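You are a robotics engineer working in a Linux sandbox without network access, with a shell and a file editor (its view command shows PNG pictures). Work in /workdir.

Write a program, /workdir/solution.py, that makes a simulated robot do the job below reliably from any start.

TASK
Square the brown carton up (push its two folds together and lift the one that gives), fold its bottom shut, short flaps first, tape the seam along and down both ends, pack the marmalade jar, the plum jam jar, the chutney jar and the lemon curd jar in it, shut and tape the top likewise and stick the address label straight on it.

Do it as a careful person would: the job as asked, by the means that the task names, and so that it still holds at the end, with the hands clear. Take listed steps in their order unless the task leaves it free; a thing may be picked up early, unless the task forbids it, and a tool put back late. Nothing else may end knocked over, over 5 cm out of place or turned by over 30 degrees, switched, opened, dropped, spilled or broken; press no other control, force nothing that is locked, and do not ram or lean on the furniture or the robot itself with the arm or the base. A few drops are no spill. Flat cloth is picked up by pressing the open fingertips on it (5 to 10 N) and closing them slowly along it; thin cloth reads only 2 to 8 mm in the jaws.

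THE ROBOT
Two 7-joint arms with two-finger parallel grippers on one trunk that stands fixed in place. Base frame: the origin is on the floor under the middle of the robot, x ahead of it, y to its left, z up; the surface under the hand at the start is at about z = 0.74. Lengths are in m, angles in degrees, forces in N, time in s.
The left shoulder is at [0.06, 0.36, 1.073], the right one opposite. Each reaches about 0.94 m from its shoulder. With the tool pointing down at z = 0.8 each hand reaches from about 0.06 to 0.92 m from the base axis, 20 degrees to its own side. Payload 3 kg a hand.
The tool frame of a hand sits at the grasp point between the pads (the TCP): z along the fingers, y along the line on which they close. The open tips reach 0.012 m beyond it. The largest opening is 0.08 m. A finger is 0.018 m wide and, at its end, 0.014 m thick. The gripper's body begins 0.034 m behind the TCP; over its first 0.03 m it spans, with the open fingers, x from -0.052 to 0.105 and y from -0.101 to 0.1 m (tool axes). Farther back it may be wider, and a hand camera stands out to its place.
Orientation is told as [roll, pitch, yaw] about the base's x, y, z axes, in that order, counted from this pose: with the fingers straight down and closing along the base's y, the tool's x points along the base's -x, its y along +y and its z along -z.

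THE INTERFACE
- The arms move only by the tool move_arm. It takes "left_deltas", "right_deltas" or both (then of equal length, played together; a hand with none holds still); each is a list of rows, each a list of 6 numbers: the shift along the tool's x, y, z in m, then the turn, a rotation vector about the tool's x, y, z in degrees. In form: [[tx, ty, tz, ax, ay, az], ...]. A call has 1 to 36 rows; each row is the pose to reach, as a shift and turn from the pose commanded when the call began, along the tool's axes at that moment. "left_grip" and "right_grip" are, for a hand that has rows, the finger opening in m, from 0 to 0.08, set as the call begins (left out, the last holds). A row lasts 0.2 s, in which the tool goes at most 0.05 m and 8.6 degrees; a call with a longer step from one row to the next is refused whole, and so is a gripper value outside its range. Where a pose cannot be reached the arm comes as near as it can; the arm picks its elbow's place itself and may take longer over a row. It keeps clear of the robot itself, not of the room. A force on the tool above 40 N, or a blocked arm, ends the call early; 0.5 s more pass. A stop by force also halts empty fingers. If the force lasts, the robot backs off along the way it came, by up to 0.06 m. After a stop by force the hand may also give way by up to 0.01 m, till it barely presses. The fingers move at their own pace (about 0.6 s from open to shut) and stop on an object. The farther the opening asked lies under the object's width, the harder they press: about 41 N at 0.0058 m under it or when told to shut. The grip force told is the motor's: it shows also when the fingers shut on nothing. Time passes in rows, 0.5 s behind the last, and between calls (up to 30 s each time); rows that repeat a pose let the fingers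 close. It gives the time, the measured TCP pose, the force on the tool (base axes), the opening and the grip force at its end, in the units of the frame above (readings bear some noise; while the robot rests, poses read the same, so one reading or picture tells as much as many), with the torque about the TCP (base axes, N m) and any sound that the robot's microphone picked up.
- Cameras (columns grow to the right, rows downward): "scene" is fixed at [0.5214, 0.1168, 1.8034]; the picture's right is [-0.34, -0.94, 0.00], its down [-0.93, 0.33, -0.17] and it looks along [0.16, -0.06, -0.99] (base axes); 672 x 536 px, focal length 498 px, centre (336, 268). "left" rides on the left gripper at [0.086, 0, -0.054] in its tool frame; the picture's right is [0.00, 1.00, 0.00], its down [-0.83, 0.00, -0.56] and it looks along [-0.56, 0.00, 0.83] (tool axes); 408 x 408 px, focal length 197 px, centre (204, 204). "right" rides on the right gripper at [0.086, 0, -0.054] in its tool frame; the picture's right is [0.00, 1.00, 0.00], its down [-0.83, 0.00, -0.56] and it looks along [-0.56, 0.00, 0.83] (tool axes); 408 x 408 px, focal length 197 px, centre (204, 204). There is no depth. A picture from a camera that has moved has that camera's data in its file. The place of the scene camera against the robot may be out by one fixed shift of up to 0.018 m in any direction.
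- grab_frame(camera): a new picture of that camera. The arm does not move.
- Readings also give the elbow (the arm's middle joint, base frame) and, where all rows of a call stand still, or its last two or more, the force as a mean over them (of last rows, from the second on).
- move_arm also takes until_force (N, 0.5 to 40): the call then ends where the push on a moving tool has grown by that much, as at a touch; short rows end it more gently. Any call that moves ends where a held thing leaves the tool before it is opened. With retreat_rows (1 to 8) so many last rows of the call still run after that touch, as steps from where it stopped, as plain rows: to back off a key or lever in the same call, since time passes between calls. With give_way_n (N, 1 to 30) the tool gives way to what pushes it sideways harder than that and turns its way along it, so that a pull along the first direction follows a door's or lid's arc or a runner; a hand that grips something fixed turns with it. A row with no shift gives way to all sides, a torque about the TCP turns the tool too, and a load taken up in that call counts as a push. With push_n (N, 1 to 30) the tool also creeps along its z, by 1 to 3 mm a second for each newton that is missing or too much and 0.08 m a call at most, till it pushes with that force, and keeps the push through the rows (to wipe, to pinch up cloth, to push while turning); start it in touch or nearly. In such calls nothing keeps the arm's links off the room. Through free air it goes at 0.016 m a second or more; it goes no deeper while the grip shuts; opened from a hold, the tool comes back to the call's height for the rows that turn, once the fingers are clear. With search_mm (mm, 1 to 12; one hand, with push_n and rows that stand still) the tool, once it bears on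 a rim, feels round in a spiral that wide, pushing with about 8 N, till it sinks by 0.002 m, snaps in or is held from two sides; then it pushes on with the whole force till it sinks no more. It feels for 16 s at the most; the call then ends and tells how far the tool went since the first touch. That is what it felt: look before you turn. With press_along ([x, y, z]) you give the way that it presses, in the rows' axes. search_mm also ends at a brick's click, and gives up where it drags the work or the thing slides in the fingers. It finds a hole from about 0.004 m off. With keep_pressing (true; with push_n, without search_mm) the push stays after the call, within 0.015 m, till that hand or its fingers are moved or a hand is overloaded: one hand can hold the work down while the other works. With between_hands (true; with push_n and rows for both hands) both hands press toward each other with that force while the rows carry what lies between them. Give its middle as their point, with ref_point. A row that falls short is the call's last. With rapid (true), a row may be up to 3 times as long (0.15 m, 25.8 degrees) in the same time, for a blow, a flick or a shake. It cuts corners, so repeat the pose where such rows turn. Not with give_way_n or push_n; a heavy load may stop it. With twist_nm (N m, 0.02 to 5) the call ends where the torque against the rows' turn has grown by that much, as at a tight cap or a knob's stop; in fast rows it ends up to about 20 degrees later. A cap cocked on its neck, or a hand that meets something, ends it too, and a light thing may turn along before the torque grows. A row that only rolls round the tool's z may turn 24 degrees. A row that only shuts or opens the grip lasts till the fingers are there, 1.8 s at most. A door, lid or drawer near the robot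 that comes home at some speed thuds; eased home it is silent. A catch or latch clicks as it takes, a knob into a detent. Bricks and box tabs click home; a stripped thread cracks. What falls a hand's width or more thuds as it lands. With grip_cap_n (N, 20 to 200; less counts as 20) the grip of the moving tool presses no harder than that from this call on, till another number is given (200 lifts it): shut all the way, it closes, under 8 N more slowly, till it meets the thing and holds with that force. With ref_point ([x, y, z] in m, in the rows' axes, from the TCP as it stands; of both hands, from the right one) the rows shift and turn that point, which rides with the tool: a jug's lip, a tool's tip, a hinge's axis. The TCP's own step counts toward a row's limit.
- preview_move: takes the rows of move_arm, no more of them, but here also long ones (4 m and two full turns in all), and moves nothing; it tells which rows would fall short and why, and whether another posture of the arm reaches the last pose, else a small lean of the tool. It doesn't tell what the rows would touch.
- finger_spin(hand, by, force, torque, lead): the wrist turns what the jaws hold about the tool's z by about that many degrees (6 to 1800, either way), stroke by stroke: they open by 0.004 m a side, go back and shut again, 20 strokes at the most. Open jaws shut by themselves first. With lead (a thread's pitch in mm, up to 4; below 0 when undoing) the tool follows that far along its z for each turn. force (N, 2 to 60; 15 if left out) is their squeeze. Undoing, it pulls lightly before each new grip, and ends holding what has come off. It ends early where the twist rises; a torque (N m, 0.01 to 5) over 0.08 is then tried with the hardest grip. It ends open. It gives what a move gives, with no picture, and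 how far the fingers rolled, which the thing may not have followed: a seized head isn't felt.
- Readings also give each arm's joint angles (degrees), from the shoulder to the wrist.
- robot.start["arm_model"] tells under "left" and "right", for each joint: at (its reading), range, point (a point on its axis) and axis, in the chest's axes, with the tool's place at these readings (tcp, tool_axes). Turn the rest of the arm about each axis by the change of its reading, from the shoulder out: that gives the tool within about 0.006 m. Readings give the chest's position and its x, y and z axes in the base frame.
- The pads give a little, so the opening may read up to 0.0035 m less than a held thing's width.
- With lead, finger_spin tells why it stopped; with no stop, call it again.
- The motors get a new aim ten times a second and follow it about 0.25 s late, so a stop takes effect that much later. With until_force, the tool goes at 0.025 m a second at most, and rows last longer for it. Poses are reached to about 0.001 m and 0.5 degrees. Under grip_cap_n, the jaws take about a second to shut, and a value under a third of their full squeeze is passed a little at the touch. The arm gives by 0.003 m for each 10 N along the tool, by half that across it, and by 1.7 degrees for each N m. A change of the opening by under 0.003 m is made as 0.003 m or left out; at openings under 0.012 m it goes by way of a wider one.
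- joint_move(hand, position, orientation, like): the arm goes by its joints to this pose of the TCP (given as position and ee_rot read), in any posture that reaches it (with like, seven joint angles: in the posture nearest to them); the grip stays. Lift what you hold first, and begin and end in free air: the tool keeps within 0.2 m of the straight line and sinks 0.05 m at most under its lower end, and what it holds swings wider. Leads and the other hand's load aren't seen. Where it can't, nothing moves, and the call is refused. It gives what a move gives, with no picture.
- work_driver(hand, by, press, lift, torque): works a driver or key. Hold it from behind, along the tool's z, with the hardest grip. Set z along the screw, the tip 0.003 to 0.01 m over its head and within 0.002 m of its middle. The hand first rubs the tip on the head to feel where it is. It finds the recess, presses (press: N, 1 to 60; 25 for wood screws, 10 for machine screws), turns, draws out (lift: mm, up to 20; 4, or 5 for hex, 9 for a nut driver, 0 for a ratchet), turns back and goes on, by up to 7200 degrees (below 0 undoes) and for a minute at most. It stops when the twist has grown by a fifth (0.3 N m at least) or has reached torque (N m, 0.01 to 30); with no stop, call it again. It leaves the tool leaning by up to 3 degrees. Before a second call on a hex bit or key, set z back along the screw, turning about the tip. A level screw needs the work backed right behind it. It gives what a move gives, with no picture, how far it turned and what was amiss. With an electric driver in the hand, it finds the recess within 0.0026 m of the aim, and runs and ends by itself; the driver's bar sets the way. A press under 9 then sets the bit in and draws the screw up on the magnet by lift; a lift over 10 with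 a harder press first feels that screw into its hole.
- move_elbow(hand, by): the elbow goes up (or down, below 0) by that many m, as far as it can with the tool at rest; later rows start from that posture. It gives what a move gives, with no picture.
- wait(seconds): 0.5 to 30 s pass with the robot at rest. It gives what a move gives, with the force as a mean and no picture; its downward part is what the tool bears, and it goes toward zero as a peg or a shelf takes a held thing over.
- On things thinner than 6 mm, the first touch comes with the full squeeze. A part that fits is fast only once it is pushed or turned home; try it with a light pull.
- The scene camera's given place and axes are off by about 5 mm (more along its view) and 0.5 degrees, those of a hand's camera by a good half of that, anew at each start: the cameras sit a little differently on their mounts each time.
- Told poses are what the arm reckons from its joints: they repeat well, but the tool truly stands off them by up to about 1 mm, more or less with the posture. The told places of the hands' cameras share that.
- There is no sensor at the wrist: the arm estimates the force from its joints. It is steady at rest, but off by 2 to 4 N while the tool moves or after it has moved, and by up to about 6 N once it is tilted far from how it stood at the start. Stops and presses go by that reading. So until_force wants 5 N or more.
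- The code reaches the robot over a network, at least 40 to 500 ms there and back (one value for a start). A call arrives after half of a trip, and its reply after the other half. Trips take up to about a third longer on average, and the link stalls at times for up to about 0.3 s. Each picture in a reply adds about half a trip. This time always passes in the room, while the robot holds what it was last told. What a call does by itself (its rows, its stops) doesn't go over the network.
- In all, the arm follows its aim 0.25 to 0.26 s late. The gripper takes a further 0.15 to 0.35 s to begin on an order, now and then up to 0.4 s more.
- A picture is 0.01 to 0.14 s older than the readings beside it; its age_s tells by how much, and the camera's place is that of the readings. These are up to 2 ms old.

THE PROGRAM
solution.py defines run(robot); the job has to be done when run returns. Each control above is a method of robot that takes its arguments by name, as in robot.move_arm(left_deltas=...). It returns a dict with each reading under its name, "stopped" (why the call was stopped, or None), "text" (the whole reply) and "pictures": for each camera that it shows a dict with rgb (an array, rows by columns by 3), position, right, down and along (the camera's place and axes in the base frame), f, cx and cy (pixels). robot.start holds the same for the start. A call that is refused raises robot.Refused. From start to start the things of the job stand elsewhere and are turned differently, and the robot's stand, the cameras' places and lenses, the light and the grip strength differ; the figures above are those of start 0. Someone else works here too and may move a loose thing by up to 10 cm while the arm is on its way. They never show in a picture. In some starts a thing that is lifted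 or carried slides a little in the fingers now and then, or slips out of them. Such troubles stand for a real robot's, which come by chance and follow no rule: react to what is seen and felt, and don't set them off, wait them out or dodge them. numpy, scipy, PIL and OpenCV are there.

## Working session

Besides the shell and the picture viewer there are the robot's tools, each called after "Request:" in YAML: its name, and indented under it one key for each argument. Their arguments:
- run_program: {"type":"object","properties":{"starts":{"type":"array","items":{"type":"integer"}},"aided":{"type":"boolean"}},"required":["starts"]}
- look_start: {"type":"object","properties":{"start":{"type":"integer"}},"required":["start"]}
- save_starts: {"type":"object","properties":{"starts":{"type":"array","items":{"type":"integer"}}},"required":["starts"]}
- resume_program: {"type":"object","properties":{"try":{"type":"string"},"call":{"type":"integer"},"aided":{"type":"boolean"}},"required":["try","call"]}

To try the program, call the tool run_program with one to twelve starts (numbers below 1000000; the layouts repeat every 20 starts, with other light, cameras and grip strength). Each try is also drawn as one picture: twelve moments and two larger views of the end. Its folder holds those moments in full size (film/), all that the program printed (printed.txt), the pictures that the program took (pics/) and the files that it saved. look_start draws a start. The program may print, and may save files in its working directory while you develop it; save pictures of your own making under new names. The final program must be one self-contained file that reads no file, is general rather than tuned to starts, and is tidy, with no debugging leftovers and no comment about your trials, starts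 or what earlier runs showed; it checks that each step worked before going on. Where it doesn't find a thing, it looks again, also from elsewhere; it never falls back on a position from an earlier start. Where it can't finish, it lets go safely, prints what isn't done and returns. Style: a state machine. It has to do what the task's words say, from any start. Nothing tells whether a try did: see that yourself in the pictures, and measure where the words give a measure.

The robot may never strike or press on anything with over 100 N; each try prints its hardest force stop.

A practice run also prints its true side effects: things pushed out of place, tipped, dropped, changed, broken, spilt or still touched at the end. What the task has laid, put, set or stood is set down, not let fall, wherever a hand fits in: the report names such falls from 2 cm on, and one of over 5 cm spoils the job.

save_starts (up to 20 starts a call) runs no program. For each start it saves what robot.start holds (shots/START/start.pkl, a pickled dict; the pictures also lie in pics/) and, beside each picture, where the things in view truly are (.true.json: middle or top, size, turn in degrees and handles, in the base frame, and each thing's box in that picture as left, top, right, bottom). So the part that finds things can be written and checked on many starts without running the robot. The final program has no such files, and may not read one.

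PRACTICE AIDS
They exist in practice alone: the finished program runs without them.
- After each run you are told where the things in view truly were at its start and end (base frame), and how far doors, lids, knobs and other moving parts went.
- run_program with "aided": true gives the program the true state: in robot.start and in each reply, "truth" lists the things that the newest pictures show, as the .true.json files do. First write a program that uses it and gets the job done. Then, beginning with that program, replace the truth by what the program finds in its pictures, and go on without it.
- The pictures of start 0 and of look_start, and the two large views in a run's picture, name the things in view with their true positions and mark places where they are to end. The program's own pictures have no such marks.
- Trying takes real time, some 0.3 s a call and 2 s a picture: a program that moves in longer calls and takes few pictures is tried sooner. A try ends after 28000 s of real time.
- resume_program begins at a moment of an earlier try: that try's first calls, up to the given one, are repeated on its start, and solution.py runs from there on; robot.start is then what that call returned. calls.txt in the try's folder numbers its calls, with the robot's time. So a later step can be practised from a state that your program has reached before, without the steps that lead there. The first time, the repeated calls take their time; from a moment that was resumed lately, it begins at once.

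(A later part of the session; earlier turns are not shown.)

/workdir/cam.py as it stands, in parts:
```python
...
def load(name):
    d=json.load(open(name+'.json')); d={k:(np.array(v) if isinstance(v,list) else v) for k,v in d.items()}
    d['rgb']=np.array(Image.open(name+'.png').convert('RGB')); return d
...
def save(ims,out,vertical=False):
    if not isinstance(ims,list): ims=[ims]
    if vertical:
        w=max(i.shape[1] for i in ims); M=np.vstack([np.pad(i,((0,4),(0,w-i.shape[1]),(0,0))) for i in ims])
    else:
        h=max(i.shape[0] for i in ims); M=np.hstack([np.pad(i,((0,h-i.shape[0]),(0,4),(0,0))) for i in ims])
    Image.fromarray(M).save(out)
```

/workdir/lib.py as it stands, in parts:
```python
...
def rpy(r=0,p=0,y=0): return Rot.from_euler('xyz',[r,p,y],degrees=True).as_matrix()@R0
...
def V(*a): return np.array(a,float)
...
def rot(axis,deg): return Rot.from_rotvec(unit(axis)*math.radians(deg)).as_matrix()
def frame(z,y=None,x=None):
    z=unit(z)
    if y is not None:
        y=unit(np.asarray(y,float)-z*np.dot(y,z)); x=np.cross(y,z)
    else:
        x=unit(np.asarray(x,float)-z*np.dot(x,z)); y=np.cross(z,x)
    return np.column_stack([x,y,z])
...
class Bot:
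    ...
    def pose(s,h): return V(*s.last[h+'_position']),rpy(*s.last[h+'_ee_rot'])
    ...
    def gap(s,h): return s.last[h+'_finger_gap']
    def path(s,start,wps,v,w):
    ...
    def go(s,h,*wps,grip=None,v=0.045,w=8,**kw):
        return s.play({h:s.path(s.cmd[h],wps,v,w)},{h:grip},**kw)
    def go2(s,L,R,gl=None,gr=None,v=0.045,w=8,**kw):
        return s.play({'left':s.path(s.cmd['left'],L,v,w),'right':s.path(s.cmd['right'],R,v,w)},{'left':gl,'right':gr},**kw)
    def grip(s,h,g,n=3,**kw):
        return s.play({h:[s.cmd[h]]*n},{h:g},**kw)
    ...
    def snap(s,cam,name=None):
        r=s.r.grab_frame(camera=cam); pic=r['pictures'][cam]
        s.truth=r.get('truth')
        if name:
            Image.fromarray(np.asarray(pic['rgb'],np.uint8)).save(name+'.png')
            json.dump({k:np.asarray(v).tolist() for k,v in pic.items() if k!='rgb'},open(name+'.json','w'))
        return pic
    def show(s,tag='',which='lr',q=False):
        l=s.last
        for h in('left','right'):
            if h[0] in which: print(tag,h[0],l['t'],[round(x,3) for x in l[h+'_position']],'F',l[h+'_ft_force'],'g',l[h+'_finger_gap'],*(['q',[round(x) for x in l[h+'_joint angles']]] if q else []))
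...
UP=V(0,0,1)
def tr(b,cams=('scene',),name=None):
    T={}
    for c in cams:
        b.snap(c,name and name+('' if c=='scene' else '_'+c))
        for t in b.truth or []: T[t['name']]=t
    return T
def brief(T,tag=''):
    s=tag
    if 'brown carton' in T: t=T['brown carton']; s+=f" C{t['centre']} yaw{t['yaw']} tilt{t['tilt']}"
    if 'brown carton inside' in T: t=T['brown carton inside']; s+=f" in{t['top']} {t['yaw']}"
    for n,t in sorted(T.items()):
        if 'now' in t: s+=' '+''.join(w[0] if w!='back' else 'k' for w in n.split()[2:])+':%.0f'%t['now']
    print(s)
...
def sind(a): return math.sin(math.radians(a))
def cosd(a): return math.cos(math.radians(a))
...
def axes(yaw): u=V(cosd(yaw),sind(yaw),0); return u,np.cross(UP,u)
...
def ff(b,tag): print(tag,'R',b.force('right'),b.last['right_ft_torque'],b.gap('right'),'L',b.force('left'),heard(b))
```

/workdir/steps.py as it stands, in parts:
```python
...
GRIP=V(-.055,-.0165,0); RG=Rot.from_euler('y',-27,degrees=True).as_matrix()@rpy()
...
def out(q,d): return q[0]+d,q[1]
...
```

Request:
resume_program:
  try: "runs/049_start5"
  call: 263
  aided: true

```text
start 5: the program ran to its end; ended at 533 s after 39 calls; force stops 1, the hardest at 58 N; side effects: parcel label is still touched; picture: runs/050_start5/film.png
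truly, at the start (base frame, m): brown carton middle [0.498, -0.186, 0.742], turned -77.0 degrees; marmalade jar middle [0.458, 0.146, 0.771], turned -103.0 degrees; brown carton inside top [0.454, -0.196, 0.818], turned -77.0 degrees; plum jam jar middle [0.456, 0.064, 0.771], turned -94.0 degrees; chutney jar middle [0.54, 0.145, 0.771], turned -85.0 degrees; lemon curd jar middle [0.538, 0.063, 0.771], turned -76.0 degrees; address label middle [0.644, 0.118, 0.815], turned -87.0 degrees; brown carton back top flap middle [0.617, -0.312, 0.751], turned to 0.0 degrees (shut 90.0, open 0.0); carton leaflet middle [0.861, -0.288, 0.873], turned -82.0 degrees; brown carton right top flap middle [0.62, -0.343, 0.744], turned to -0.0 degrees (shut 90.0, open 0.0); brown carton back wall middle [0.531, -0.332, 0.751], turned to 178.0 degrees (shut 90.0, open 0.0); label feeder middle [0.67, 0.12, 0.777], turned -87.0 degrees; brown carton front top flap middle [0.584, -0.166, 0.742], turned to 0.0 degrees (shut 90.0, open 0.0); brown carton right wall middle [0.538, -0.362, 0.744], turned to 2.0 degrees (shut 90.0, open 0.0); brown carton left top flap middle [0.574, -0.138, 0.748], turned to 0.0 degrees (shut 90.0, open 0.0); brown carton left wall middle [0.491, -0.156, 0.748], turned to 2.0 degrees (shut 90.0, open 0.0)
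truly, at the end (base frame, m): brown carton middle [0.529, -0.26, 0.792], turned -118.0 degrees; address label middle [0.569, 0.114, 0.955], turned -87.0 degrees; red tray middle [0.498, 0.105, 0.746], turned -91.0 degrees; label feeder middle [0.67, 0.12, 0.777], turned -87.0 degrees; red tape gun middle [0.542, -0.525, 0.769], turned 3.0 degrees; brown carton right top flap middle [0.428, -0.286, 0.839], turned to 90.0 degrees (shut 90.0, open 0.0); brown carton left wall middle [0.51, -0.131, 0.792], turned to 89.0 degrees (shut 90.0, open 0.0); brown carton left top flap middle [0.492, -0.165, 0.839], turned to 90.0 degrees (shut 90.0, open 0.0); brown carton right wall middle [0.41, -0.32, 0.792], turned to 89.0 degrees (shut 90.0, open 0.0); brown carton front top flap middle [0.495, -0.242, 0.843], turned to 90.3 degrees (shut 90.0, open 0.0); brown carton back top flap middle [0.425, -0.208, 0.843], turned to 90.3 degrees (shut 90.0, open 0.0); brown carton back wall middle [0.391, -0.191, 0.792], turned to 91.0 degrees (shut 90.0, open 0.0)
truly, parts that move: brown carton back top flap turns from 90 (shut) to 0 (open) degrees: 0 at the start, 0 to 90.3 on the way, 90.3 at the end; brown carton right top flap turns from 90 (shut) to 0 (open) degrees: -0 at the start, -0 to 90 on the way, 90 at the end; brown carton back wall turns from 90 (shut) to 0 (open) degrees: 178 at the start, 91 to 178 on the way, 91 at the end; brown carton front top flap turns from 90 (shut) to 0 (open) degrees: 0 at the start, 0 to 90.3 on the way, 90.3 at the end; brown carton right wall turns from 90 (shut) to 0 (open) degrees: 2 at the start, 2 to 89 on the way, 89 at the end; brown carton left top flap turns from 90 (shut) to 0 (open) degrees: 0 at the start, 0 to 90 on the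 way, 90 at the end; brown carton left wall turns from 90 (shut) to 0 (open) degrees: 2 at the start, 2 to 89 on the way, 89 at the end
beta 37.3 grip [-0.0581 -0.0176 -0.0014] roller [-0.16   -0.0324  0.1201]
beta 37.3 grip [-0.0588 -0.0173 -0.0015] roller [-0.1606 -0.0327  0.1206]
top R [-2.  -0.5  2.4] [0.61, -0.57, -0.29] 0.0219 L [-2.8  2.5 16.9] heard: rip, rip
STOP stopped in row 6 (right hand): the force on the tool changed by as muc
wall R [-3.2 -4.  -4.8] [-0.14, -0.21, -0.45] 0.0221 L [-3.5  2.9 19.3] heard: rip
a 0.11717225075713121
pressed R [-6.5 -9.6 -4.1] [-0.57, -0.04, 0.01] 0.0223 L [-2.9  3.5 17.8] 
leg1 R [-4.8 -9.1 -3.1] [-0.66, -0.03, -0.04] 0.0223 L [-2.9  2.6 17.1] heard: rip
leg2 R [-5.4 -9.4 -2.7] [-0.47, -0.16, -0.3] 0.0225 L [-3.   2.8 17.4] heard: rip, snap, rip
off R [-2.4 -3.  -5.6] [-0.11, -0.25, -0.37] 0.0223 L [-3.3  2.5 19.2] heard: snap
beta 37.6 grip [-0.0584 -0.016  -0.0016] roller [-0.1597 -0.034   0.1211]
STOP stopped in row 10 (right hand): the force on the tool changed by as mu
gun down R [ 0.3 -0.2 -3.9] [-0.02, 0.34, -0.32] 0.0221 L [-0.9 -0.2 -0.7] 
[0.00130769 0.0005814  0.00054493]
 C[0.529, -0.26, 0.792] yaw-118.0 tilt90 ktf:90 kw:91 ftf:90 ltf:90 lw:89 rtf:90 rw:89
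pinch [-2.3, 1.8, 13.7] [-0.2, -0.77, 0.02] gap 0.0039 26.4 q [-15, 34, 42, 128, -130, 45, 46]
peel [-0.6, 0.0, -2.3] [-0.11, -0.16, -0.15] gap 0.0005 27.0 q [-17, 26, 45, 133, -125, 41, 45]
up [-0.2, 0.4, -1.7] [-0.14, 0.03, -0.09] gap 0.0005 27.0 q [-21, -4, 48, 141, -98, 20, 31]
{'name': 'address label', 'centre': [0.569, 0.114, 0.955], 'size': [0.076, 0.114, 0.0], 'yaw': -87.0, 'tilt': 51, 'foot_top_z': [0.912, 0.997]}
```

```bash
cd /workdir; tail -16 runs/050_start5/calls.txt | tr '\n' ';'; cat > m.py <<'E'
import sys
from PIL import Image
d=sys.argv[1]; names=sys.argv[2:]; S=408; n=min(4,len(names)); m=(len(names)+n-1)//n
o=Image.new('RGB',(S*n,S*m))
for i,k in enumerate(names):
    a=Image.open(f'{d}/{k}.png').convert('RGB'); a.thumbnail((S,S)); o.paste(a,(S*(i%n),S*(i//n)))
o.save('/workdir/v/a.png')
E
python3 m.py runs/050_start5 corner_left put_right l0_left l1_left l2_left l3_left l3 put
```

```text
287 514.8 s move_arm;288 517.4 s move_arm;289 519.6 s move_arm;290 519.7 s grab_frame;291 519.9 s grab_frame;292 522.3 s move_arm;293 525.0 s move_arm;294 526.5 s move_arm;295 526.6 s grab_frame;296 528.7 s move_arm;297 528.8 s grab_frame;298 530.7 s move_arm;299 530.8 s grab_frame;300 532.9 s move_arm;301 533.0 s grab_frame;302 533.2 s grab_frame;
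```

View /workdir/v/a.png

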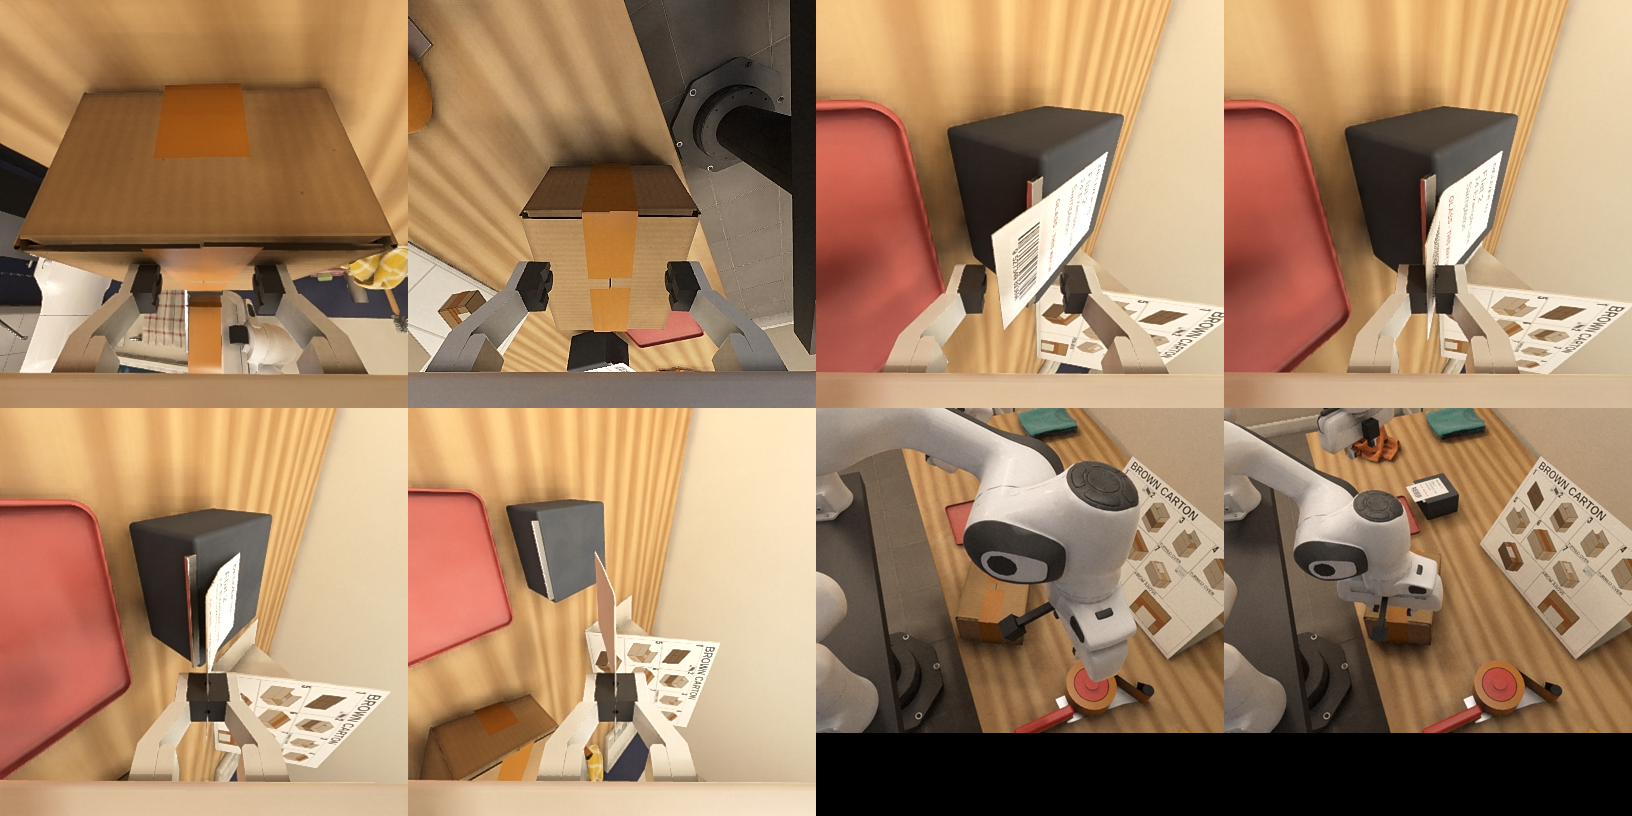

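```bash
cd /workdir
cat > solution.py <<'E'
import sys
sys.path.insert(0,'/workdir')
from steps import *
def run(robot):
    b=Bot(robot); c=V(.4625,-.2245,.845); u,w=axes(-118)
    def RL(az,t): d=V(cosd(az),sind(az),0); return frame(z=d*sind(t)-UP*cosd(t),x=np.cross(UP,d))
    def st(t,cams=('left','scene')):
        T=tr(b,cams,t); l=T.get('address label'); ff(b,t); brief(T)
        if l: print('   label',np.round(np.array([u,w,UP])@(V(*l['centre'])-c),4),l['yaw'],l['tilt'],l['foot_top_z'])
    m=c+w*.028; far=m+u*.05
    def L(h): return far-u*np.interp(h,[.03,.05,.07,.084],[.102,.095,.084,.073])+UP*h,RL(-118,50)
    b.go('left',(V(.53,.1,1.05),RL(3,15)),(V(.53,-.05,1.05),RL(-118,15)),L(.12)); b.show('over',q=1)
    Rr=frame(z=-UP*cosd(10)-u*sind(10),x=u); F=lambda a,z,s=0:(m+a*u+s*w+UP*(z+.0135),Rr)
    b.go('right',(V(.45,-.45,1.05),rpy(0,0,62)),F(.12,.1),grip=0); st('a',('right','left'))
    b.go('left',L(.084),L(.07),L(.05),L(.03),v=.006); st('b',('right','left'))
    b.go('right',F(.04,.015)); b.go('right',F(.04,-.01),v=.003,until_force=6); st('c',('right','left'))
    b.grip('left',.012,3); st('d',('left',))
    b.go('left',out(L(.03),-u*.02+UP*.008),out(L(.03),-u*.05+UP*.03),v=.006); st('e',('right','left'))
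    b.go('left',out(L(.03),-u*.12+UP*.15))
    b.go('right',F(.04,.06),F(.12,.1)); st('f',('right','scene'))
E
```

```text
(no output)
```

Request:
resume_program:
  try: "runs/050_start5"
  call: 302
  aided: true

```text
start 5: the program ran to its end; ended at 560 s after 20 calls; force stops 0; side effects: none; picture: runs/051_start5/film.png
truly, at the start (base frame, m): brown carton middle [0.498, -0.186, 0.742], turned -77.0 degrees; marmalade jar middle [0.458, 0.146, 0.771], turned -103.0 degrees; brown carton inside top [0.454, -0.196, 0.818], turned -77.0 degrees; plum jam jar middle [0.456, 0.064, 0.771], turned -94.0 degrees; chutney jar middle [0.54, 0.145, 0.771], turned -85.0 degrees; lemon curd jar middle [0.538, 0.063, 0.771], turned -76.0 degrees; address label middle [0.644, 0.118, 0.815], turned -87.0 degrees; brown carton back top flap middle [0.617, -0.312, 0.751], turned to 0.0 degrees (shut 90.0, open 0.0); carton leaflet middle [0.861, -0.288, 0.873], turned -82.0 degrees; brown carton right top flap middle [0.62, -0.343, 0.744], turned to -0.0 degrees (shut 90.0, open 0.0); brown carton back wall middle [0.531, -0.332, 0.751], turned to 178.0 degrees (shut 90.0, open 0.0); label feeder middle [0.67, 0.12, 0.777], turned -87.0 degrees; brown carton front top flap middle [0.584, -0.166, 0.742], turned to 0.0 degrees (shut 90.0, open 0.0); brown carton right wall middle [0.538, -0.362, 0.744], turned to 2.0 degrees (shut 90.0, open 0.0); brown carton left top flap middle [0.574, -0.138, 0.748], turned to 0.0 degrees (shut 90.0, open 0.0); brown carton left wall middle [0.491, -0.156, 0.748], turned to 2.0 degrees (shut 90.0, open 0.0)
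truly, at the end (base frame, m): brown carton middle [0.529, -0.259, 0.792], turned -118.0 degrees; address label middle [0.489, -0.232, 0.845], turned 152.0 degrees; brown carton right top flap middle [0.428, -0.285, 0.839], turned to 90.0 degrees (shut 90.0, open 0.0); brown carton front top flap middle [0.495, -0.241, 0.843], turned to 90.3 degrees (shut 90.0, open 0.0); brown carton right wall middle [0.411, -0.319, 0.792], turned to 89.0 degrees (shut 90.0, open 0.0); brown carton back top flap middle [0.426, -0.208, 0.843], turned to 90.3 degrees (shut 90.0, open 0.0); brown carton left top flap middle [0.493, -0.164, 0.839], turned to 90.0 degrees (shut 90.0, open 0.0); brown carton back wall middle [0.392, -0.19, 0.792], turned to 91.0 degrees (shut 90.0, open 0.0); brown carton left wall middle [0.51, -0.13, 0.792], turned to 89.0 degrees (shut 90.0, open 0.0); red tape gun middle [0.542, -0.525, 0.769], turned 3.0 degrees; label feeder middle [0.67, 0.12, 0.777], turned -87.0 degrees; red tray middle [0.498, 0.105, 0.746], turned -91.0 degrees; carton leaflet middle [0.861, -0.288, 0.873], turned -82.0 degrees
truly, parts that move: brown carton back top flap turns from 90 (shut) to 0 (open) degrees: 0 at the start, 0 to 90.3 on the way, 90.3 at the end; brown carton right top flap turns from 90 (shut) to 0 (open) degrees: -0 at the start, -0 to 90 on the way, 90 at the end; brown carton back wall turns from 90 (shut) to 0 (open) degrees: 178 at the start, 91 to 178 on the way, 91 at the end; brown carton front top flap turns from 90 (shut) to 0 (open) degrees: 0 at the start, 0 to 90.3 on the way, 90.3 at the end; brown carton right wall turns from 90 (shut) to 0 (open) degrees: 2 at the start, 2 to 89 on the way, 89 at the end; brown carton left top flap turns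 from 90 (shut) to 0 (open) degrees: 0 at the start, 0 to 90 on the way, 90 at the end; brown carton left wall turns from 90 (shut) to 0 (open) degrees: 2 at the start, 2 to 89 on the way, 89 at the end
over l 539.1 [0.497, -0.217, 0.966] F [-0.2, 0.5, -0.2] g 0.0005 q [8, 43, 46, 97, 30, 41, -188]
over r 539.1 [0.498, -0.498, 1.062] F [-0.5, 0.0, 0.1] g 0.06 q [-63, -20, 43, 136, 15, 60, -29]
a R [ 0.4 -0.1  1. ] [-0.17, -0.1, -0.04] 0.0 L [-1.5 -1.6 -1.8] 
 C[0.529, -0.26, 0.792] yaw-118.0 tilt90 ktf:90 kw:91 ftf:90 ltf:90 lw:89 rtf:90 rw:89
   label [0.0134 0.027  0.079 ] 152.0 51 [0.882, 0.967]
b R [0.2 0.1 0.8] [-0.09, -0.23, -0.08] 0.0 L [-2.6 -3.9 -1. ] 
 C[0.529, -0.26, 0.792] yaw-118.0 tilt90 ktf:90 kw:91 ftf:90 ltf:90 lw:89 rtf:90 rw:89
   label [0.     0.0266 0.016 ] 152.0 8 [0.844, 0.877]
STOP stopped in row 7 (right hand): the force on the tool changed by as muc
c R [-1.2  0.1  0.1] [0.07, -0.16, 0.01] 0.0 L [-0.8 -3.3 -0.8] 
 C[0.529, -0.259, 0.792] yaw-118.0 tilt90 ktf:90 kw:91 ftf:90 ltf:90 lw:89 rtf:90 rw:89
   label [-0.0009  0.0261  0.016 ] 152.0 11 [0.844, 0.877]
d R [-1.3  0.   0.2] [0.07, -0.16, 0.0] 0.0 L [-1.  -2.9 -1.1] 
 C[0.529, -0.259, 0.792] yaw-118.0 tilt90 ktf:90 kw:91 ftf:90 ltf:90 lw:89 rtf:90 rw:89
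   label [-0.0022  0.0266  0.013 ] 152.0 11 [0.844, 0.872]
e R [-1.3 -0.1  0.2] [0.09, -0.15, 0.0] 0.0 L [-2.4 -2.4 -1. ] 
 C[0.529, -0.259, 0.792] yaw-118.0 tilt90 ktf:90 kw:91 ftf:90 ltf:90 lw:89 rtf:90 rw:89
   label [-0.0058  0.0269  0.    ] 152.0 0 [0.844, 0.845]
f R [-0.3 -0.9 -0.6] [0.0, 0.14, -0.1] 0.0 L [-1.9 -2.3 -1. ] 
 C[0.529, -0.259, 0.792] yaw-118.0 tilt90 ktf:90 kw:91 ftf:90 ltf:90 lw:89 rtf:90 rw:89
   label [-0.0058  0.0269  0.    ] 152.0 0 [0.844, 0.845]
```

```bash
cd /workdir; python3 m.py runs/051_start5 a_right b_right c_right e_right f_right b_left d_left e_left
```

```text
(no output)
```

View /workdir/v/a.png

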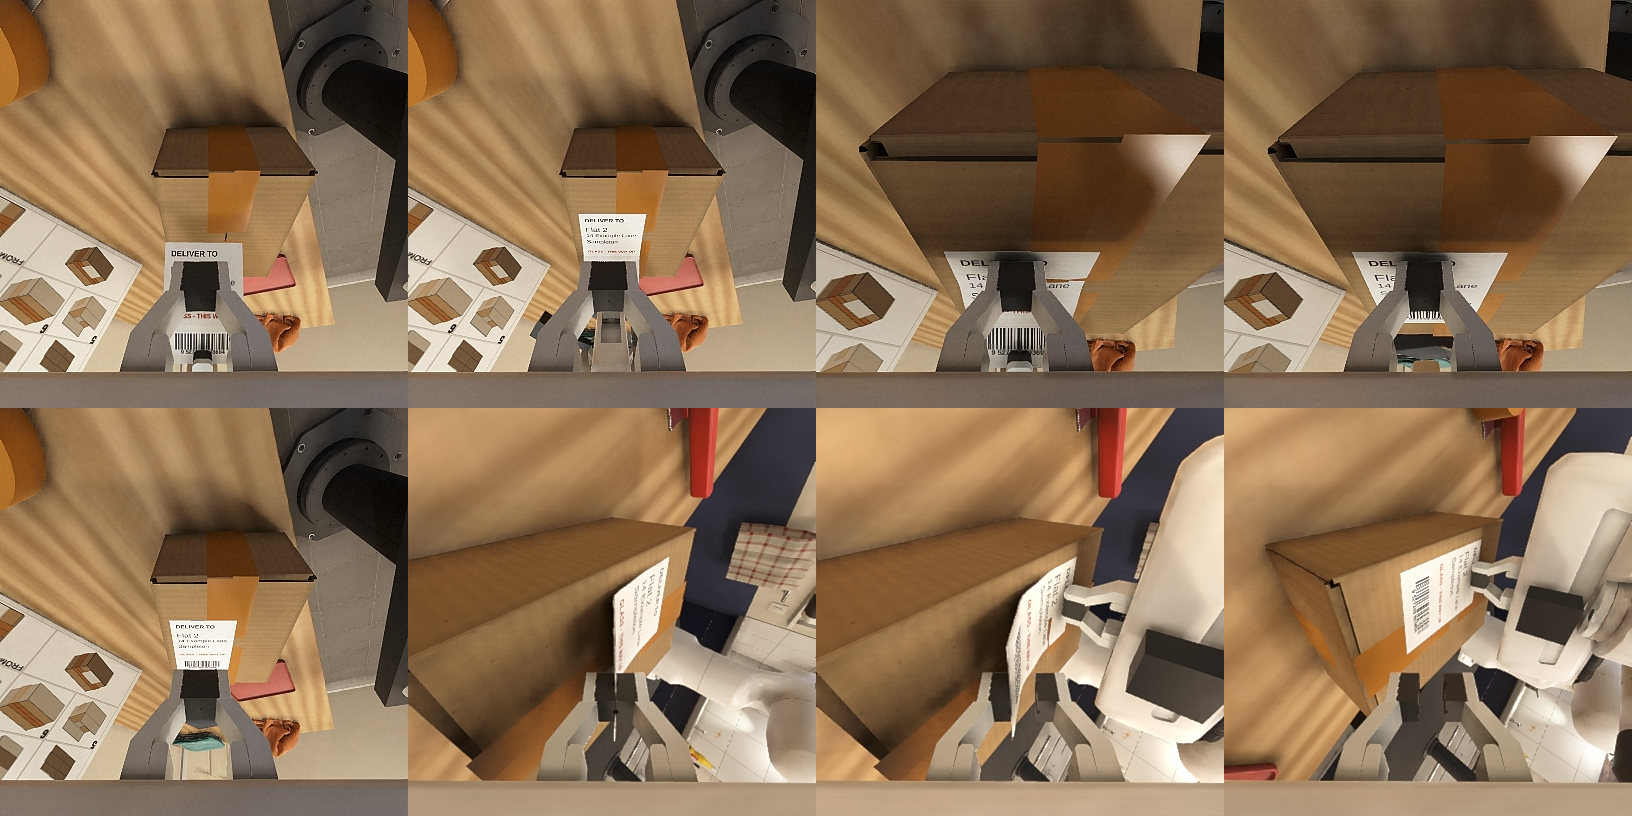

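```bash
cd /workdir
cat maps.py cam.py | head -90; python3 - <<'E'
import json,glob,pickle
for n in range(20):
    T={}
    for f in glob.glob(f'/workdir/shots/{n}/pics/*.true.json'):
        for t in json.load(open(f))['things']: T[t['name']]=t
    s=pickle.load(open(f'/workdir/shots/{n}/start.pkl','rb'))
    def g(k): 
        t=T.get(k); return '(%.2f %5.2f %4d)'%(t['centre'][0],t['centre'][1],t['yaw']) if t else '       -        '
    print(n,g('brown carton'),g('red tray'),g('address label'),g('red tape gun'),g('carton leaflet'),'f',[round(s['pictures'][c]['f']) for c in('left','right','scene')],[round(x,2) for x in s['left_position']],[round(x,2) for x in s['chest position']])
E
```

```text
import json,glob,numpy as np,cv2
from lib import *
def things(n):
    T={}
    for f in sorted(glob.glob('shots/%d/pics/*.true.json'%n)):
        for t in json.load(open(f))['things']: T[t['name']]=t
    return T
if __name__=='__main__':
    ims=[]
    for n in range(20):
        T=things(n); im=np.full((250,320,3),255,np.uint8)
        P=lambda p:(int(130-p[1]*200),int(245-p[0]*200))
        def rect(c,sx,sy,yaw,col):
            u=V(cosd(yaw),sind(yaw)); w=V(-u[1],u[0]); c=V(*c[:2])
            cv2.polylines(im,[np.array([P(c+a*u*sx/2+b*w*sy/2) for a,b in((1,1),(1,-1),(-1,-1),(-1,1))])],True,col,1)
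        for k,t in T.items():
            if 'size' in t and 'centre' in t and 'yaw' in t and k!='brown carton':
                rect(t['centre'],*t['size'][:2],t['yaw'],(255,0,0) if 'red' in k else (0,0,0))
        if 'brown carton inside' in T:
            o,u,w=carton0(T); rect(o+0.075*u,.36,.253,T['brown carton inside']['yaw'],(160,100,0)); cv2.circle(im,P(o-.105*u-.127*w),3,(160,100,0),-1)
            print(n,o.round(2)[:2],T['brown carton inside']['yaw'],[(k[:9],t['centre'][:2],t.get('yaw')) for k,t in T.items() if k in('red tray','red tape gun','carton leaflet','address label')])
        for y in(.36,-.36): cv2.circle(im,P((.06,y)),12,(0,0,255),1)
        cv2.line(im,P((0,0)),P((1.2,0)),(200,200,200),1);cv2.line(im,P((.5,1)),P((.5,-1)),(200,200,200),1)
        cv2.putText(im,str(n),(3,15),0,.5,(0,0,0),1); im[:,-1]=0; im[-1]=0; ims.append(im)
    Image.fromarray(np.vstack([np.hstack(ims[i:i+5]) for i in range(0,20,5)])).save('v/a.png')
import json,numpy as np,cv2
from PIL import Image
def load(name):
    d=json.load(open(name+'.json')); d={k:(np.array(v) if isinstance(v,list) else v) for k,v in d.items()}
    d['rgb']=np.array(Image.open(name+'.png').convert('RGB')); return d
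def ray(p,u,v): return p['along']+p['right']*(u-p['cx'])/p['f']+p['down']*(v-p['cy'])/p['f']
def onz(p,u,v,z):
    r=ray(p,u,v); return p['position']+r*(z-p['position'][2])/r[2]
def proj(p,X):
    d=np.asarray(X)-p['position']; w=d@p['along']
    return np.stack([p['cx']+p['f']*(d@p['right'])/w,p['cy']+p['f']*(d@p['down'])/w],-1)
def ortho(p,o,ex,ey,xr,yr,res=0.0005,grid=0.01):
    xs=np.arange(xr[0],xr[1],res); ys=np.arange(yr[1],yr[0],-res)
    X=np.asarray(o)+xs[None,:,None]*np.asarray(ex)+ys[:,None,None]*np.asarray(ey)
    uv=proj(p,X).astype(np.float32)-0.5
    im=cv2.remap(p['rgb'],uv[...,0],uv[...,1],cv2.INTER_CUBIC)
    if grid:
        ov=im.copy()
        for x in np.arange(np.ceil(xr[0]/grid),xr[1]/grid):
            c=int(round((x*grid-xr[0])/res)); cv2.line(ov,(c,0),(c,im.shape[0]),(0,255,255) if x%5==0 else (255,255,255),1)
            if x%5==0: cv2.putText(im,'%d'%(x*grid*1000),(c+2,12),0,0.45,(0,0,255),1);cv2.putText(ov,'%d'%(x*grid*1000),(c+2,12),0,0.45,(0,0,255),1)
        for y in np.arange(np.ceil(yr[0]/grid),yr[1]/grid):
            c=int(round((yr[1]-y*grid)/res)); cv2.line(ov,(0,c),(im.shape[1],c),(0,255,255) if y%5==0 else (255,255,255),1)
            if y%5==0: cv2.putText(im,'%d'%(y*grid*1000),(2,c-2),0,0.45,(0,0,255),1);cv2.putText(ov,'%d'%(y*grid*1000),(2,c-2),0,0.45,(0,0,255),1)
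        im=cv2.addWeighted(im,0.65,ov,0.35,0)
    return im
def save(ims,out,vertical=False):
    if not isinstance(ims,list): ims=[ims]
    if vertical:
        w=max(i.shape[1] for i in ims); M=np.vstack([np.pad(i,((0,4),(0,w-i.shape[1]),(0,0))) for i in ims])
    else:
        h=max(i.shape[0] for i in ims); M=np.hstack([np.pad(i,((0,h-i.shape[0]),(0,4),(0,0))) for i in ims])
    Image.fromarray(M).save(out)
0 (0.70 -0.17  -79) (0.65  0.19 -107) (0.85  0.10  -85)        -                -         f [197, 197, 498] [0.56, 0.22, 1.07] [0.0, -0.0, 1.07]
1 (0.55 -0.15 -115) (0.47  0.16  111) (0.64  0.13  -93)        -                -         f [197, 197, 448] [0.51, 0.33, 1.05] [0.0, 0.0, 1.07]
2 (0.52 -0.14 -103) (0.41  0.10   -3) (0.60  0.07  -64)        -         (0.82 -0.27  -74) f [197, 197, 621] [0.48, 0.23, 1.0] [-0.0, -0.0, 1.07]
3 (0.54 -0.19  -95)        -         (0.66  0.13 -120)        -         (0.86 -0.25  -88) f [197, 197, 736] [0.58, 0.27, 1.09] [0.0, -0.0, 1.07]
4 (0.54 -0.23 -104)        -         (0.65  0.03  -96)        -                -         f [197, 197, 492] [0.62, 0.12, 1.06] [0.0, -0.0, 1.07]
5 (0.50 -0.19  -77)        -         (0.64  0.12  -87)        -         (0.86 -0.29  -82) f [197, 197, 590] [0.63, 0.22, 1.09] [-0.0, -0.0, 1.07]
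6        -         (0.36  0.10  -90) (0.54  0.12  -90) (0.44 -0.54   10) (0.76 -0.21  -90) f [197, 197, 666] [0.58, 0.29, 1.04] [0.0, 0.0, 1.07]
7        -         (0.41  0.09  169) (0.60  0.05  -78)        -                -         f [197, 197, 483] [0.63, 0.21, 0.98] [0.0, 0.0, 1.07]
8        -                -         (0.61  0.14  -81)        -         (0.82 -0.25  -94) f [197, 197, 736] [0.58, 0.28, 1.02] [0.0, 0.0, 1.07]
9 (0.44 -0.14  -98)        -         (0.53  0.06  -86)        -         (0.80 -0.15  -87) f [197, 197, 590] [0.6, 0.22, 1.04] [-0.0, -0.0, 1.07]
10        -                -         (0.53  0.10  -87) (0.44 -0.54   17) (0.77 -0.27 -104) f [197, 197, 648] [0.64, 0.2, 1.02] [0.0, 0.0, 1.07]
11        -                -         (0.56  0.07  -97) (0.45 -0.54  -14) (0.81 -0.22  -85) f [197, 197, 480] [0.65, 0.21, 1.06] [0.0, -0.0, 1.07]
12 (0.40 -0.20  -84)        -         (0.56  0.03  -90) (0.44 -0.52   14) (0.79 -0.17  -96) f [197, 197, 507] [0.6, 0.17, 1.04] [-0.0, -0.0, 1.07]
13 (0.52 -0.04 -106) (0.46  0.31 -101) (0.65  0.20  -80)        -                -         f [197, 197, 446] [0.4, 0.39, 1.0] [0.0, -0.0, 1.07]
14 (0.49 -0.13  -74) (0.42  0.21   72) (0.60  0.13 -105)        -         (0.83 -0.14  -93) f [197, 197, 736] [0.44, 0.32, 1.0] [0.0, -0.0, 1.07]
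15        -                -         (0.54  0.12  -90)        -         (0.76 -0.21  -90) f [197, 197, 586] [0.58, 0.36, 1.0] [-0.0, 0.0, 1.07]
16        -                -         (0.54 -0.00  -97)        -         (0.80 -0.32  -91) f [197, 197, 736] [0.63, 0.13, 1.06] [-0.0, 0.0, 1.07]
17 (0.39 -0.24 -100) (0.36 -0.00   87) (0.54  0.01  -85)        -         (0.79 -0.36  -82) f [197, 197, 543] [0.5, 0.12, 1.01] [0.0, 0.0, 1.07]
18        -                -         (0.55  0.10  -98)        -         (0.78 -0.20  -91) f [197, 197, 593] [0.61, 0.32, 1.08] [0.0, 0.0, 1.07]
19        -                -         (0.61  0.11 -102)        -         (0.85 -0.16  -82) f [197, 197, 548] [0.59, 0.36, 1.06] [0.0, -0.0, 1.07]
```

```bash
cd /workdir; python3 - <<'E'
from cam import *
import numpy as np
from PIL import Image,ImageDraw
import cv2,json
o=Image.new('RGB',(5*330,4*260))
for n in range(20):
    a=np.array(Image.open(f'shots/{n}/pics/000_scene.png').convert('RGB')); j=json.load(open(f'shots/{n}/pics/000_scene.json'))
    ys=np.linspace(.65,-.95,330); xs=np.linspace(1.3,.04,260); Y,X=np.meshgrid(ys,xs); P=np.stack([X,Y,0*X+.74],-1)-np.array(j['position'])
    z=P@np.array(j['along']); uu=P@np.array(j['right'])/z*j['f']+j['cx']; vv=P@np.array(j['down'])/z*j['f']+j['cy']
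    im=Image.fromarray(cv2.remap(a,uu.astype('f4'),vv.astype('f4'),1)); d=ImageDraw.Draw(im); d.text((3,3),str(n),fill='cyan')
    for x in(.3,.5,.7): 
        for y in (0,-.25,-.5): px,py=(.65-y)/1.6*330,(1.3-x)/1.26*260; d.ellipse((px-1,py-1,px+1,py+1),fill='cyan')
    o.paste(im,(330*(n%5),260*(n//5)))
o.save('v/a.png')
E
```

```text
(no output)
```

View /workdir/v/a.png

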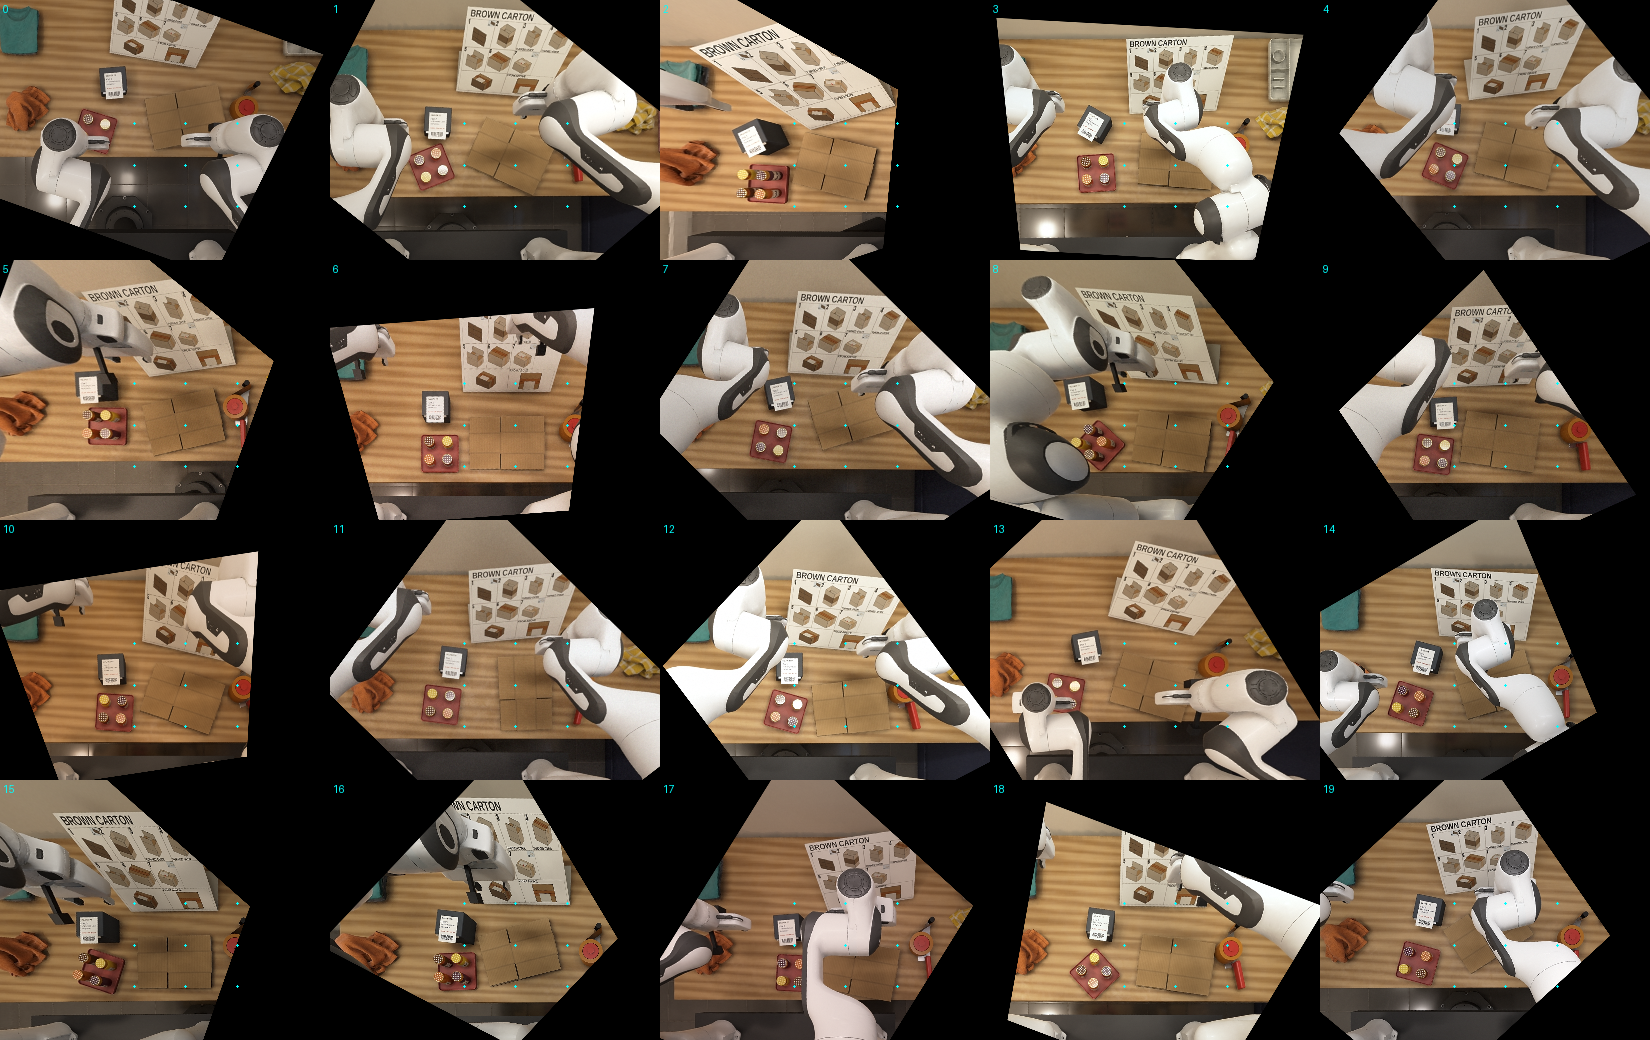

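```bash
cd /workdir; python3 - <<'E'
from lib import *
import pickle,cv2
ims=[]
for n in range(20):
    s=pickle.load(open(f'shots/{n}/start.pkl','rb'))
    for h in('left','right'):
        p=s['pictures'][h]; R=rpy(*s[h+'_ee_rot']); t=V(*s[h+'_position'])
        if n<5: print(n,h,np.round(R.T@(V(*p['position'])-t),4),np.round(R.T@V(*p['along']),3),np.round(R.T@V(*p['right']),3),p['f'],p['cx'],p['rgb'].shape,s[h+'_finger_gap'])
    if n<12:
        a=np.asarray(s['pictures']['left']['rgb'],np.uint8)[240:400,60:350].copy(); a=cv2.resize(a,None,fx=1.4,fy=1.4,interpolation=cv2.INTER_CUBIC)
        cv2.line(a,(0,int(22*1.4)),(500,int(22*1.4)),(0,255,255),1)
        for x in(144,264): cv2.line(a,(int((x-60)*1.4),0),(int((x-60)*1.4),300),(0,255,255),1)
        ims.append(a)
print(s['pictures']['left'].keys(),[k for k in s.keys()])
Image.fromarray(np.vstack([np.hstack(ims[i:i+4]) for i in range(0,12,4)])).save('v/a.png')
E
```

```text
0 left [ 0.086   0.0007 -0.0534] [-0.563 -0.001  0.826] [0.    1.    0.001] 196.7 204.0 (408, 408, 3) 0.0801
0 right [ 0.0858 -0.0004 -0.055 ] [-0.563 -0.001  0.827] [0.001 1.    0.002] 196.7 204.0 (408, 408, 3) 0.0801
1 left [ 0.0855  0.0003 -0.0532] [-0.562 -0.001  0.827] [-0.001  1.     0.001] 196.7 204.0 (408, 408, 3) 0.0799
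1 right [ 0.0861 -0.0004 -0.0554] [-0.562 -0.     0.827] [-0.  1.  0.] 196.7 204.0 (408, 408, 3) 0.0799
2 left [ 0.0867 -0.0002 -0.0537] [-0.562  0.     0.827] [ 0.  1. -0.] 196.7 204.0 (408, 408, 3) 0.08
2 right [ 0.086   0.0006 -0.0551] [-0.563 -0.001  0.826] [-0.001  1.     0.   ] 196.7 204.0 (408, 408, 3) 0.08
3 left [ 0.0867 -0.0003 -0.0533] [-0.563 -0.001  0.827] [-0.  1.  0.] 196.7 204.0 (408, 408, 3) 0.08
3 right [ 0.086   0.0004 -0.0552] [-0.562 -0.     0.827] [-0.001  1.    -0.   ] 196.7 204.0 (408, 408, 3) 0.08
4 left [ 0.0864  0.0005 -0.0534] [-0.563  0.001  0.826] [0.002 1.    0.   ] 196.7 204.0 (408, 408, 3) 0.08
4 right [ 0.0857 -0.0005 -0.055 ] [-0.562  0.001  0.827] [ 0.002  1.    -0.001] 196.7 204.0 (408, 408, 3) 0.08
dict_keys(['position', 'right', 'down', 'along', 'f', 'cx', 'cy', 'age_s', 'rgb']) ['stopped', 'text', 't', 'left_position', 'left_ee_rot', 'left_ft_force', 'left_ft_torque', 'left_finger_gap', 'left_grasp_force', 'left_joint angles', 'left_elbow', 'right_position', 'right_ee_rot', 'right_ft_force', 'right_ft_torque', 'right_finger_gap', 'right_grasp_force', 'right_joint angles', 'right_elbow', 'chest position', 'chest axes', 'pictures', 'arm_model']
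```

View /workdir/v/a.png

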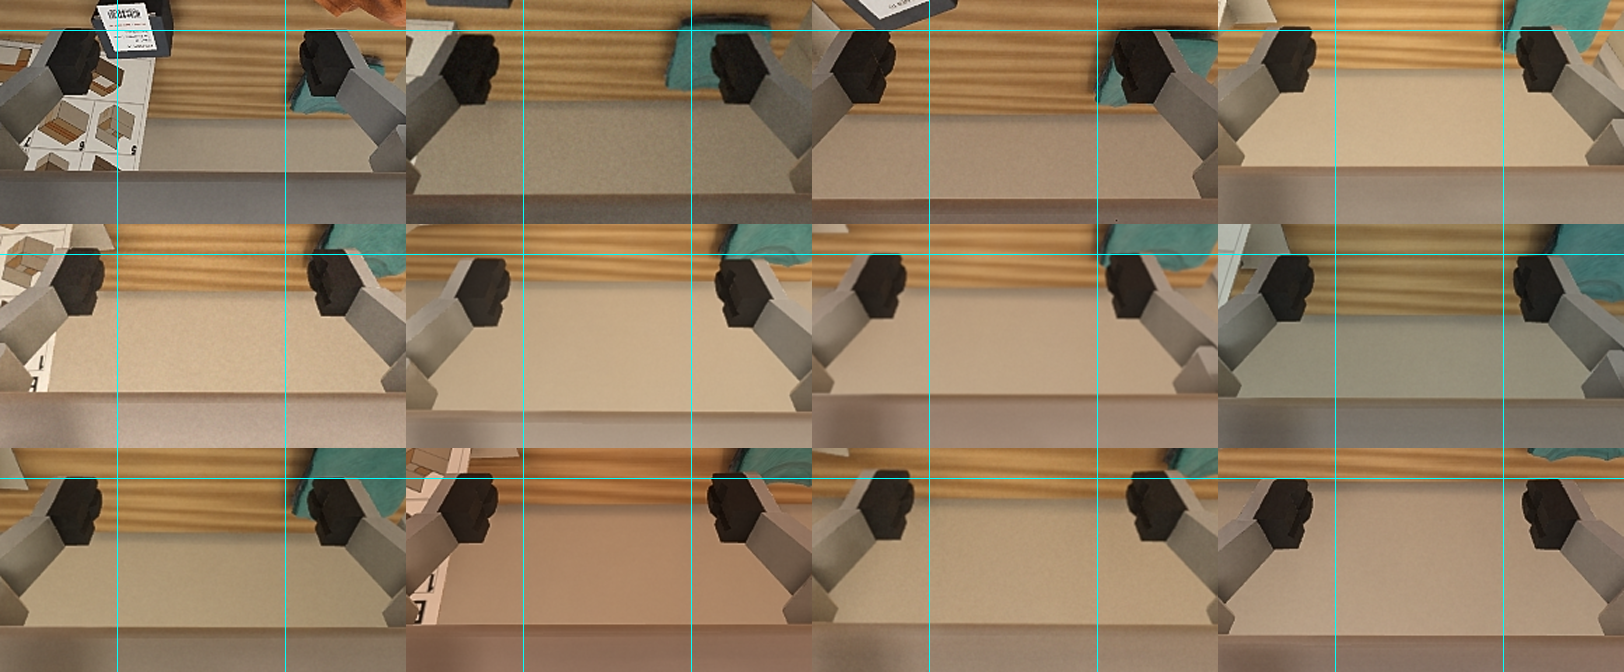

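```bash
cd /workdir
cat > solution.py <<'E'
import sys,pickle
sys.path.insert(0,'/workdir')
from steps import *
def run(robot):
    b=Bot(robot); T={t['name']:t for t in robot.start['truth']}; D={}
    def shot(h,name):
        p=b.snap(h); p['rgb']=np.asarray(p['rgb'],np.uint8); p['tool']=b.pose(h); p['gap']=b.gap(h); D[name]=p
        for t in b.truth: T[t['name']]=t
    b.go2([(V(.38,.2,1.2),rpy())],[(V(.38,-.32,1.2),rpy())]); shot('left','L'); shot('right','R')
    t=T['brown carton']; u,w=axes(t['yaw']); m=V(*t['centre'])+.075*u; m[2]=.74
    J=np.mean([t['centre'] for k,t in T.items() if k.endswith('jar')],0); g=T['red tape gun']; G=rot(UP,g['yaw'])
    b.go2([(V(J[0]+.02,J[1],.98),rpy())],[(m+V(-.03,0,.32),rpy())]); shot('left','tray'); shot('right','flat')
    l=T['address label']; d=axes(l['yaw']+90)[0]
    b.go2([(V(*l['centre'])+UP*.16+.0*d,rpy(0,0,l['yaw']+90))],[(V(*g['centre'])+G@GRIP+UP*.17,G@rpy())]); shot('left','label'); shot('right','gun')
    pickle.dump((D,T),open('data.pkl','wb'))
E
```

```text
(no output)
```

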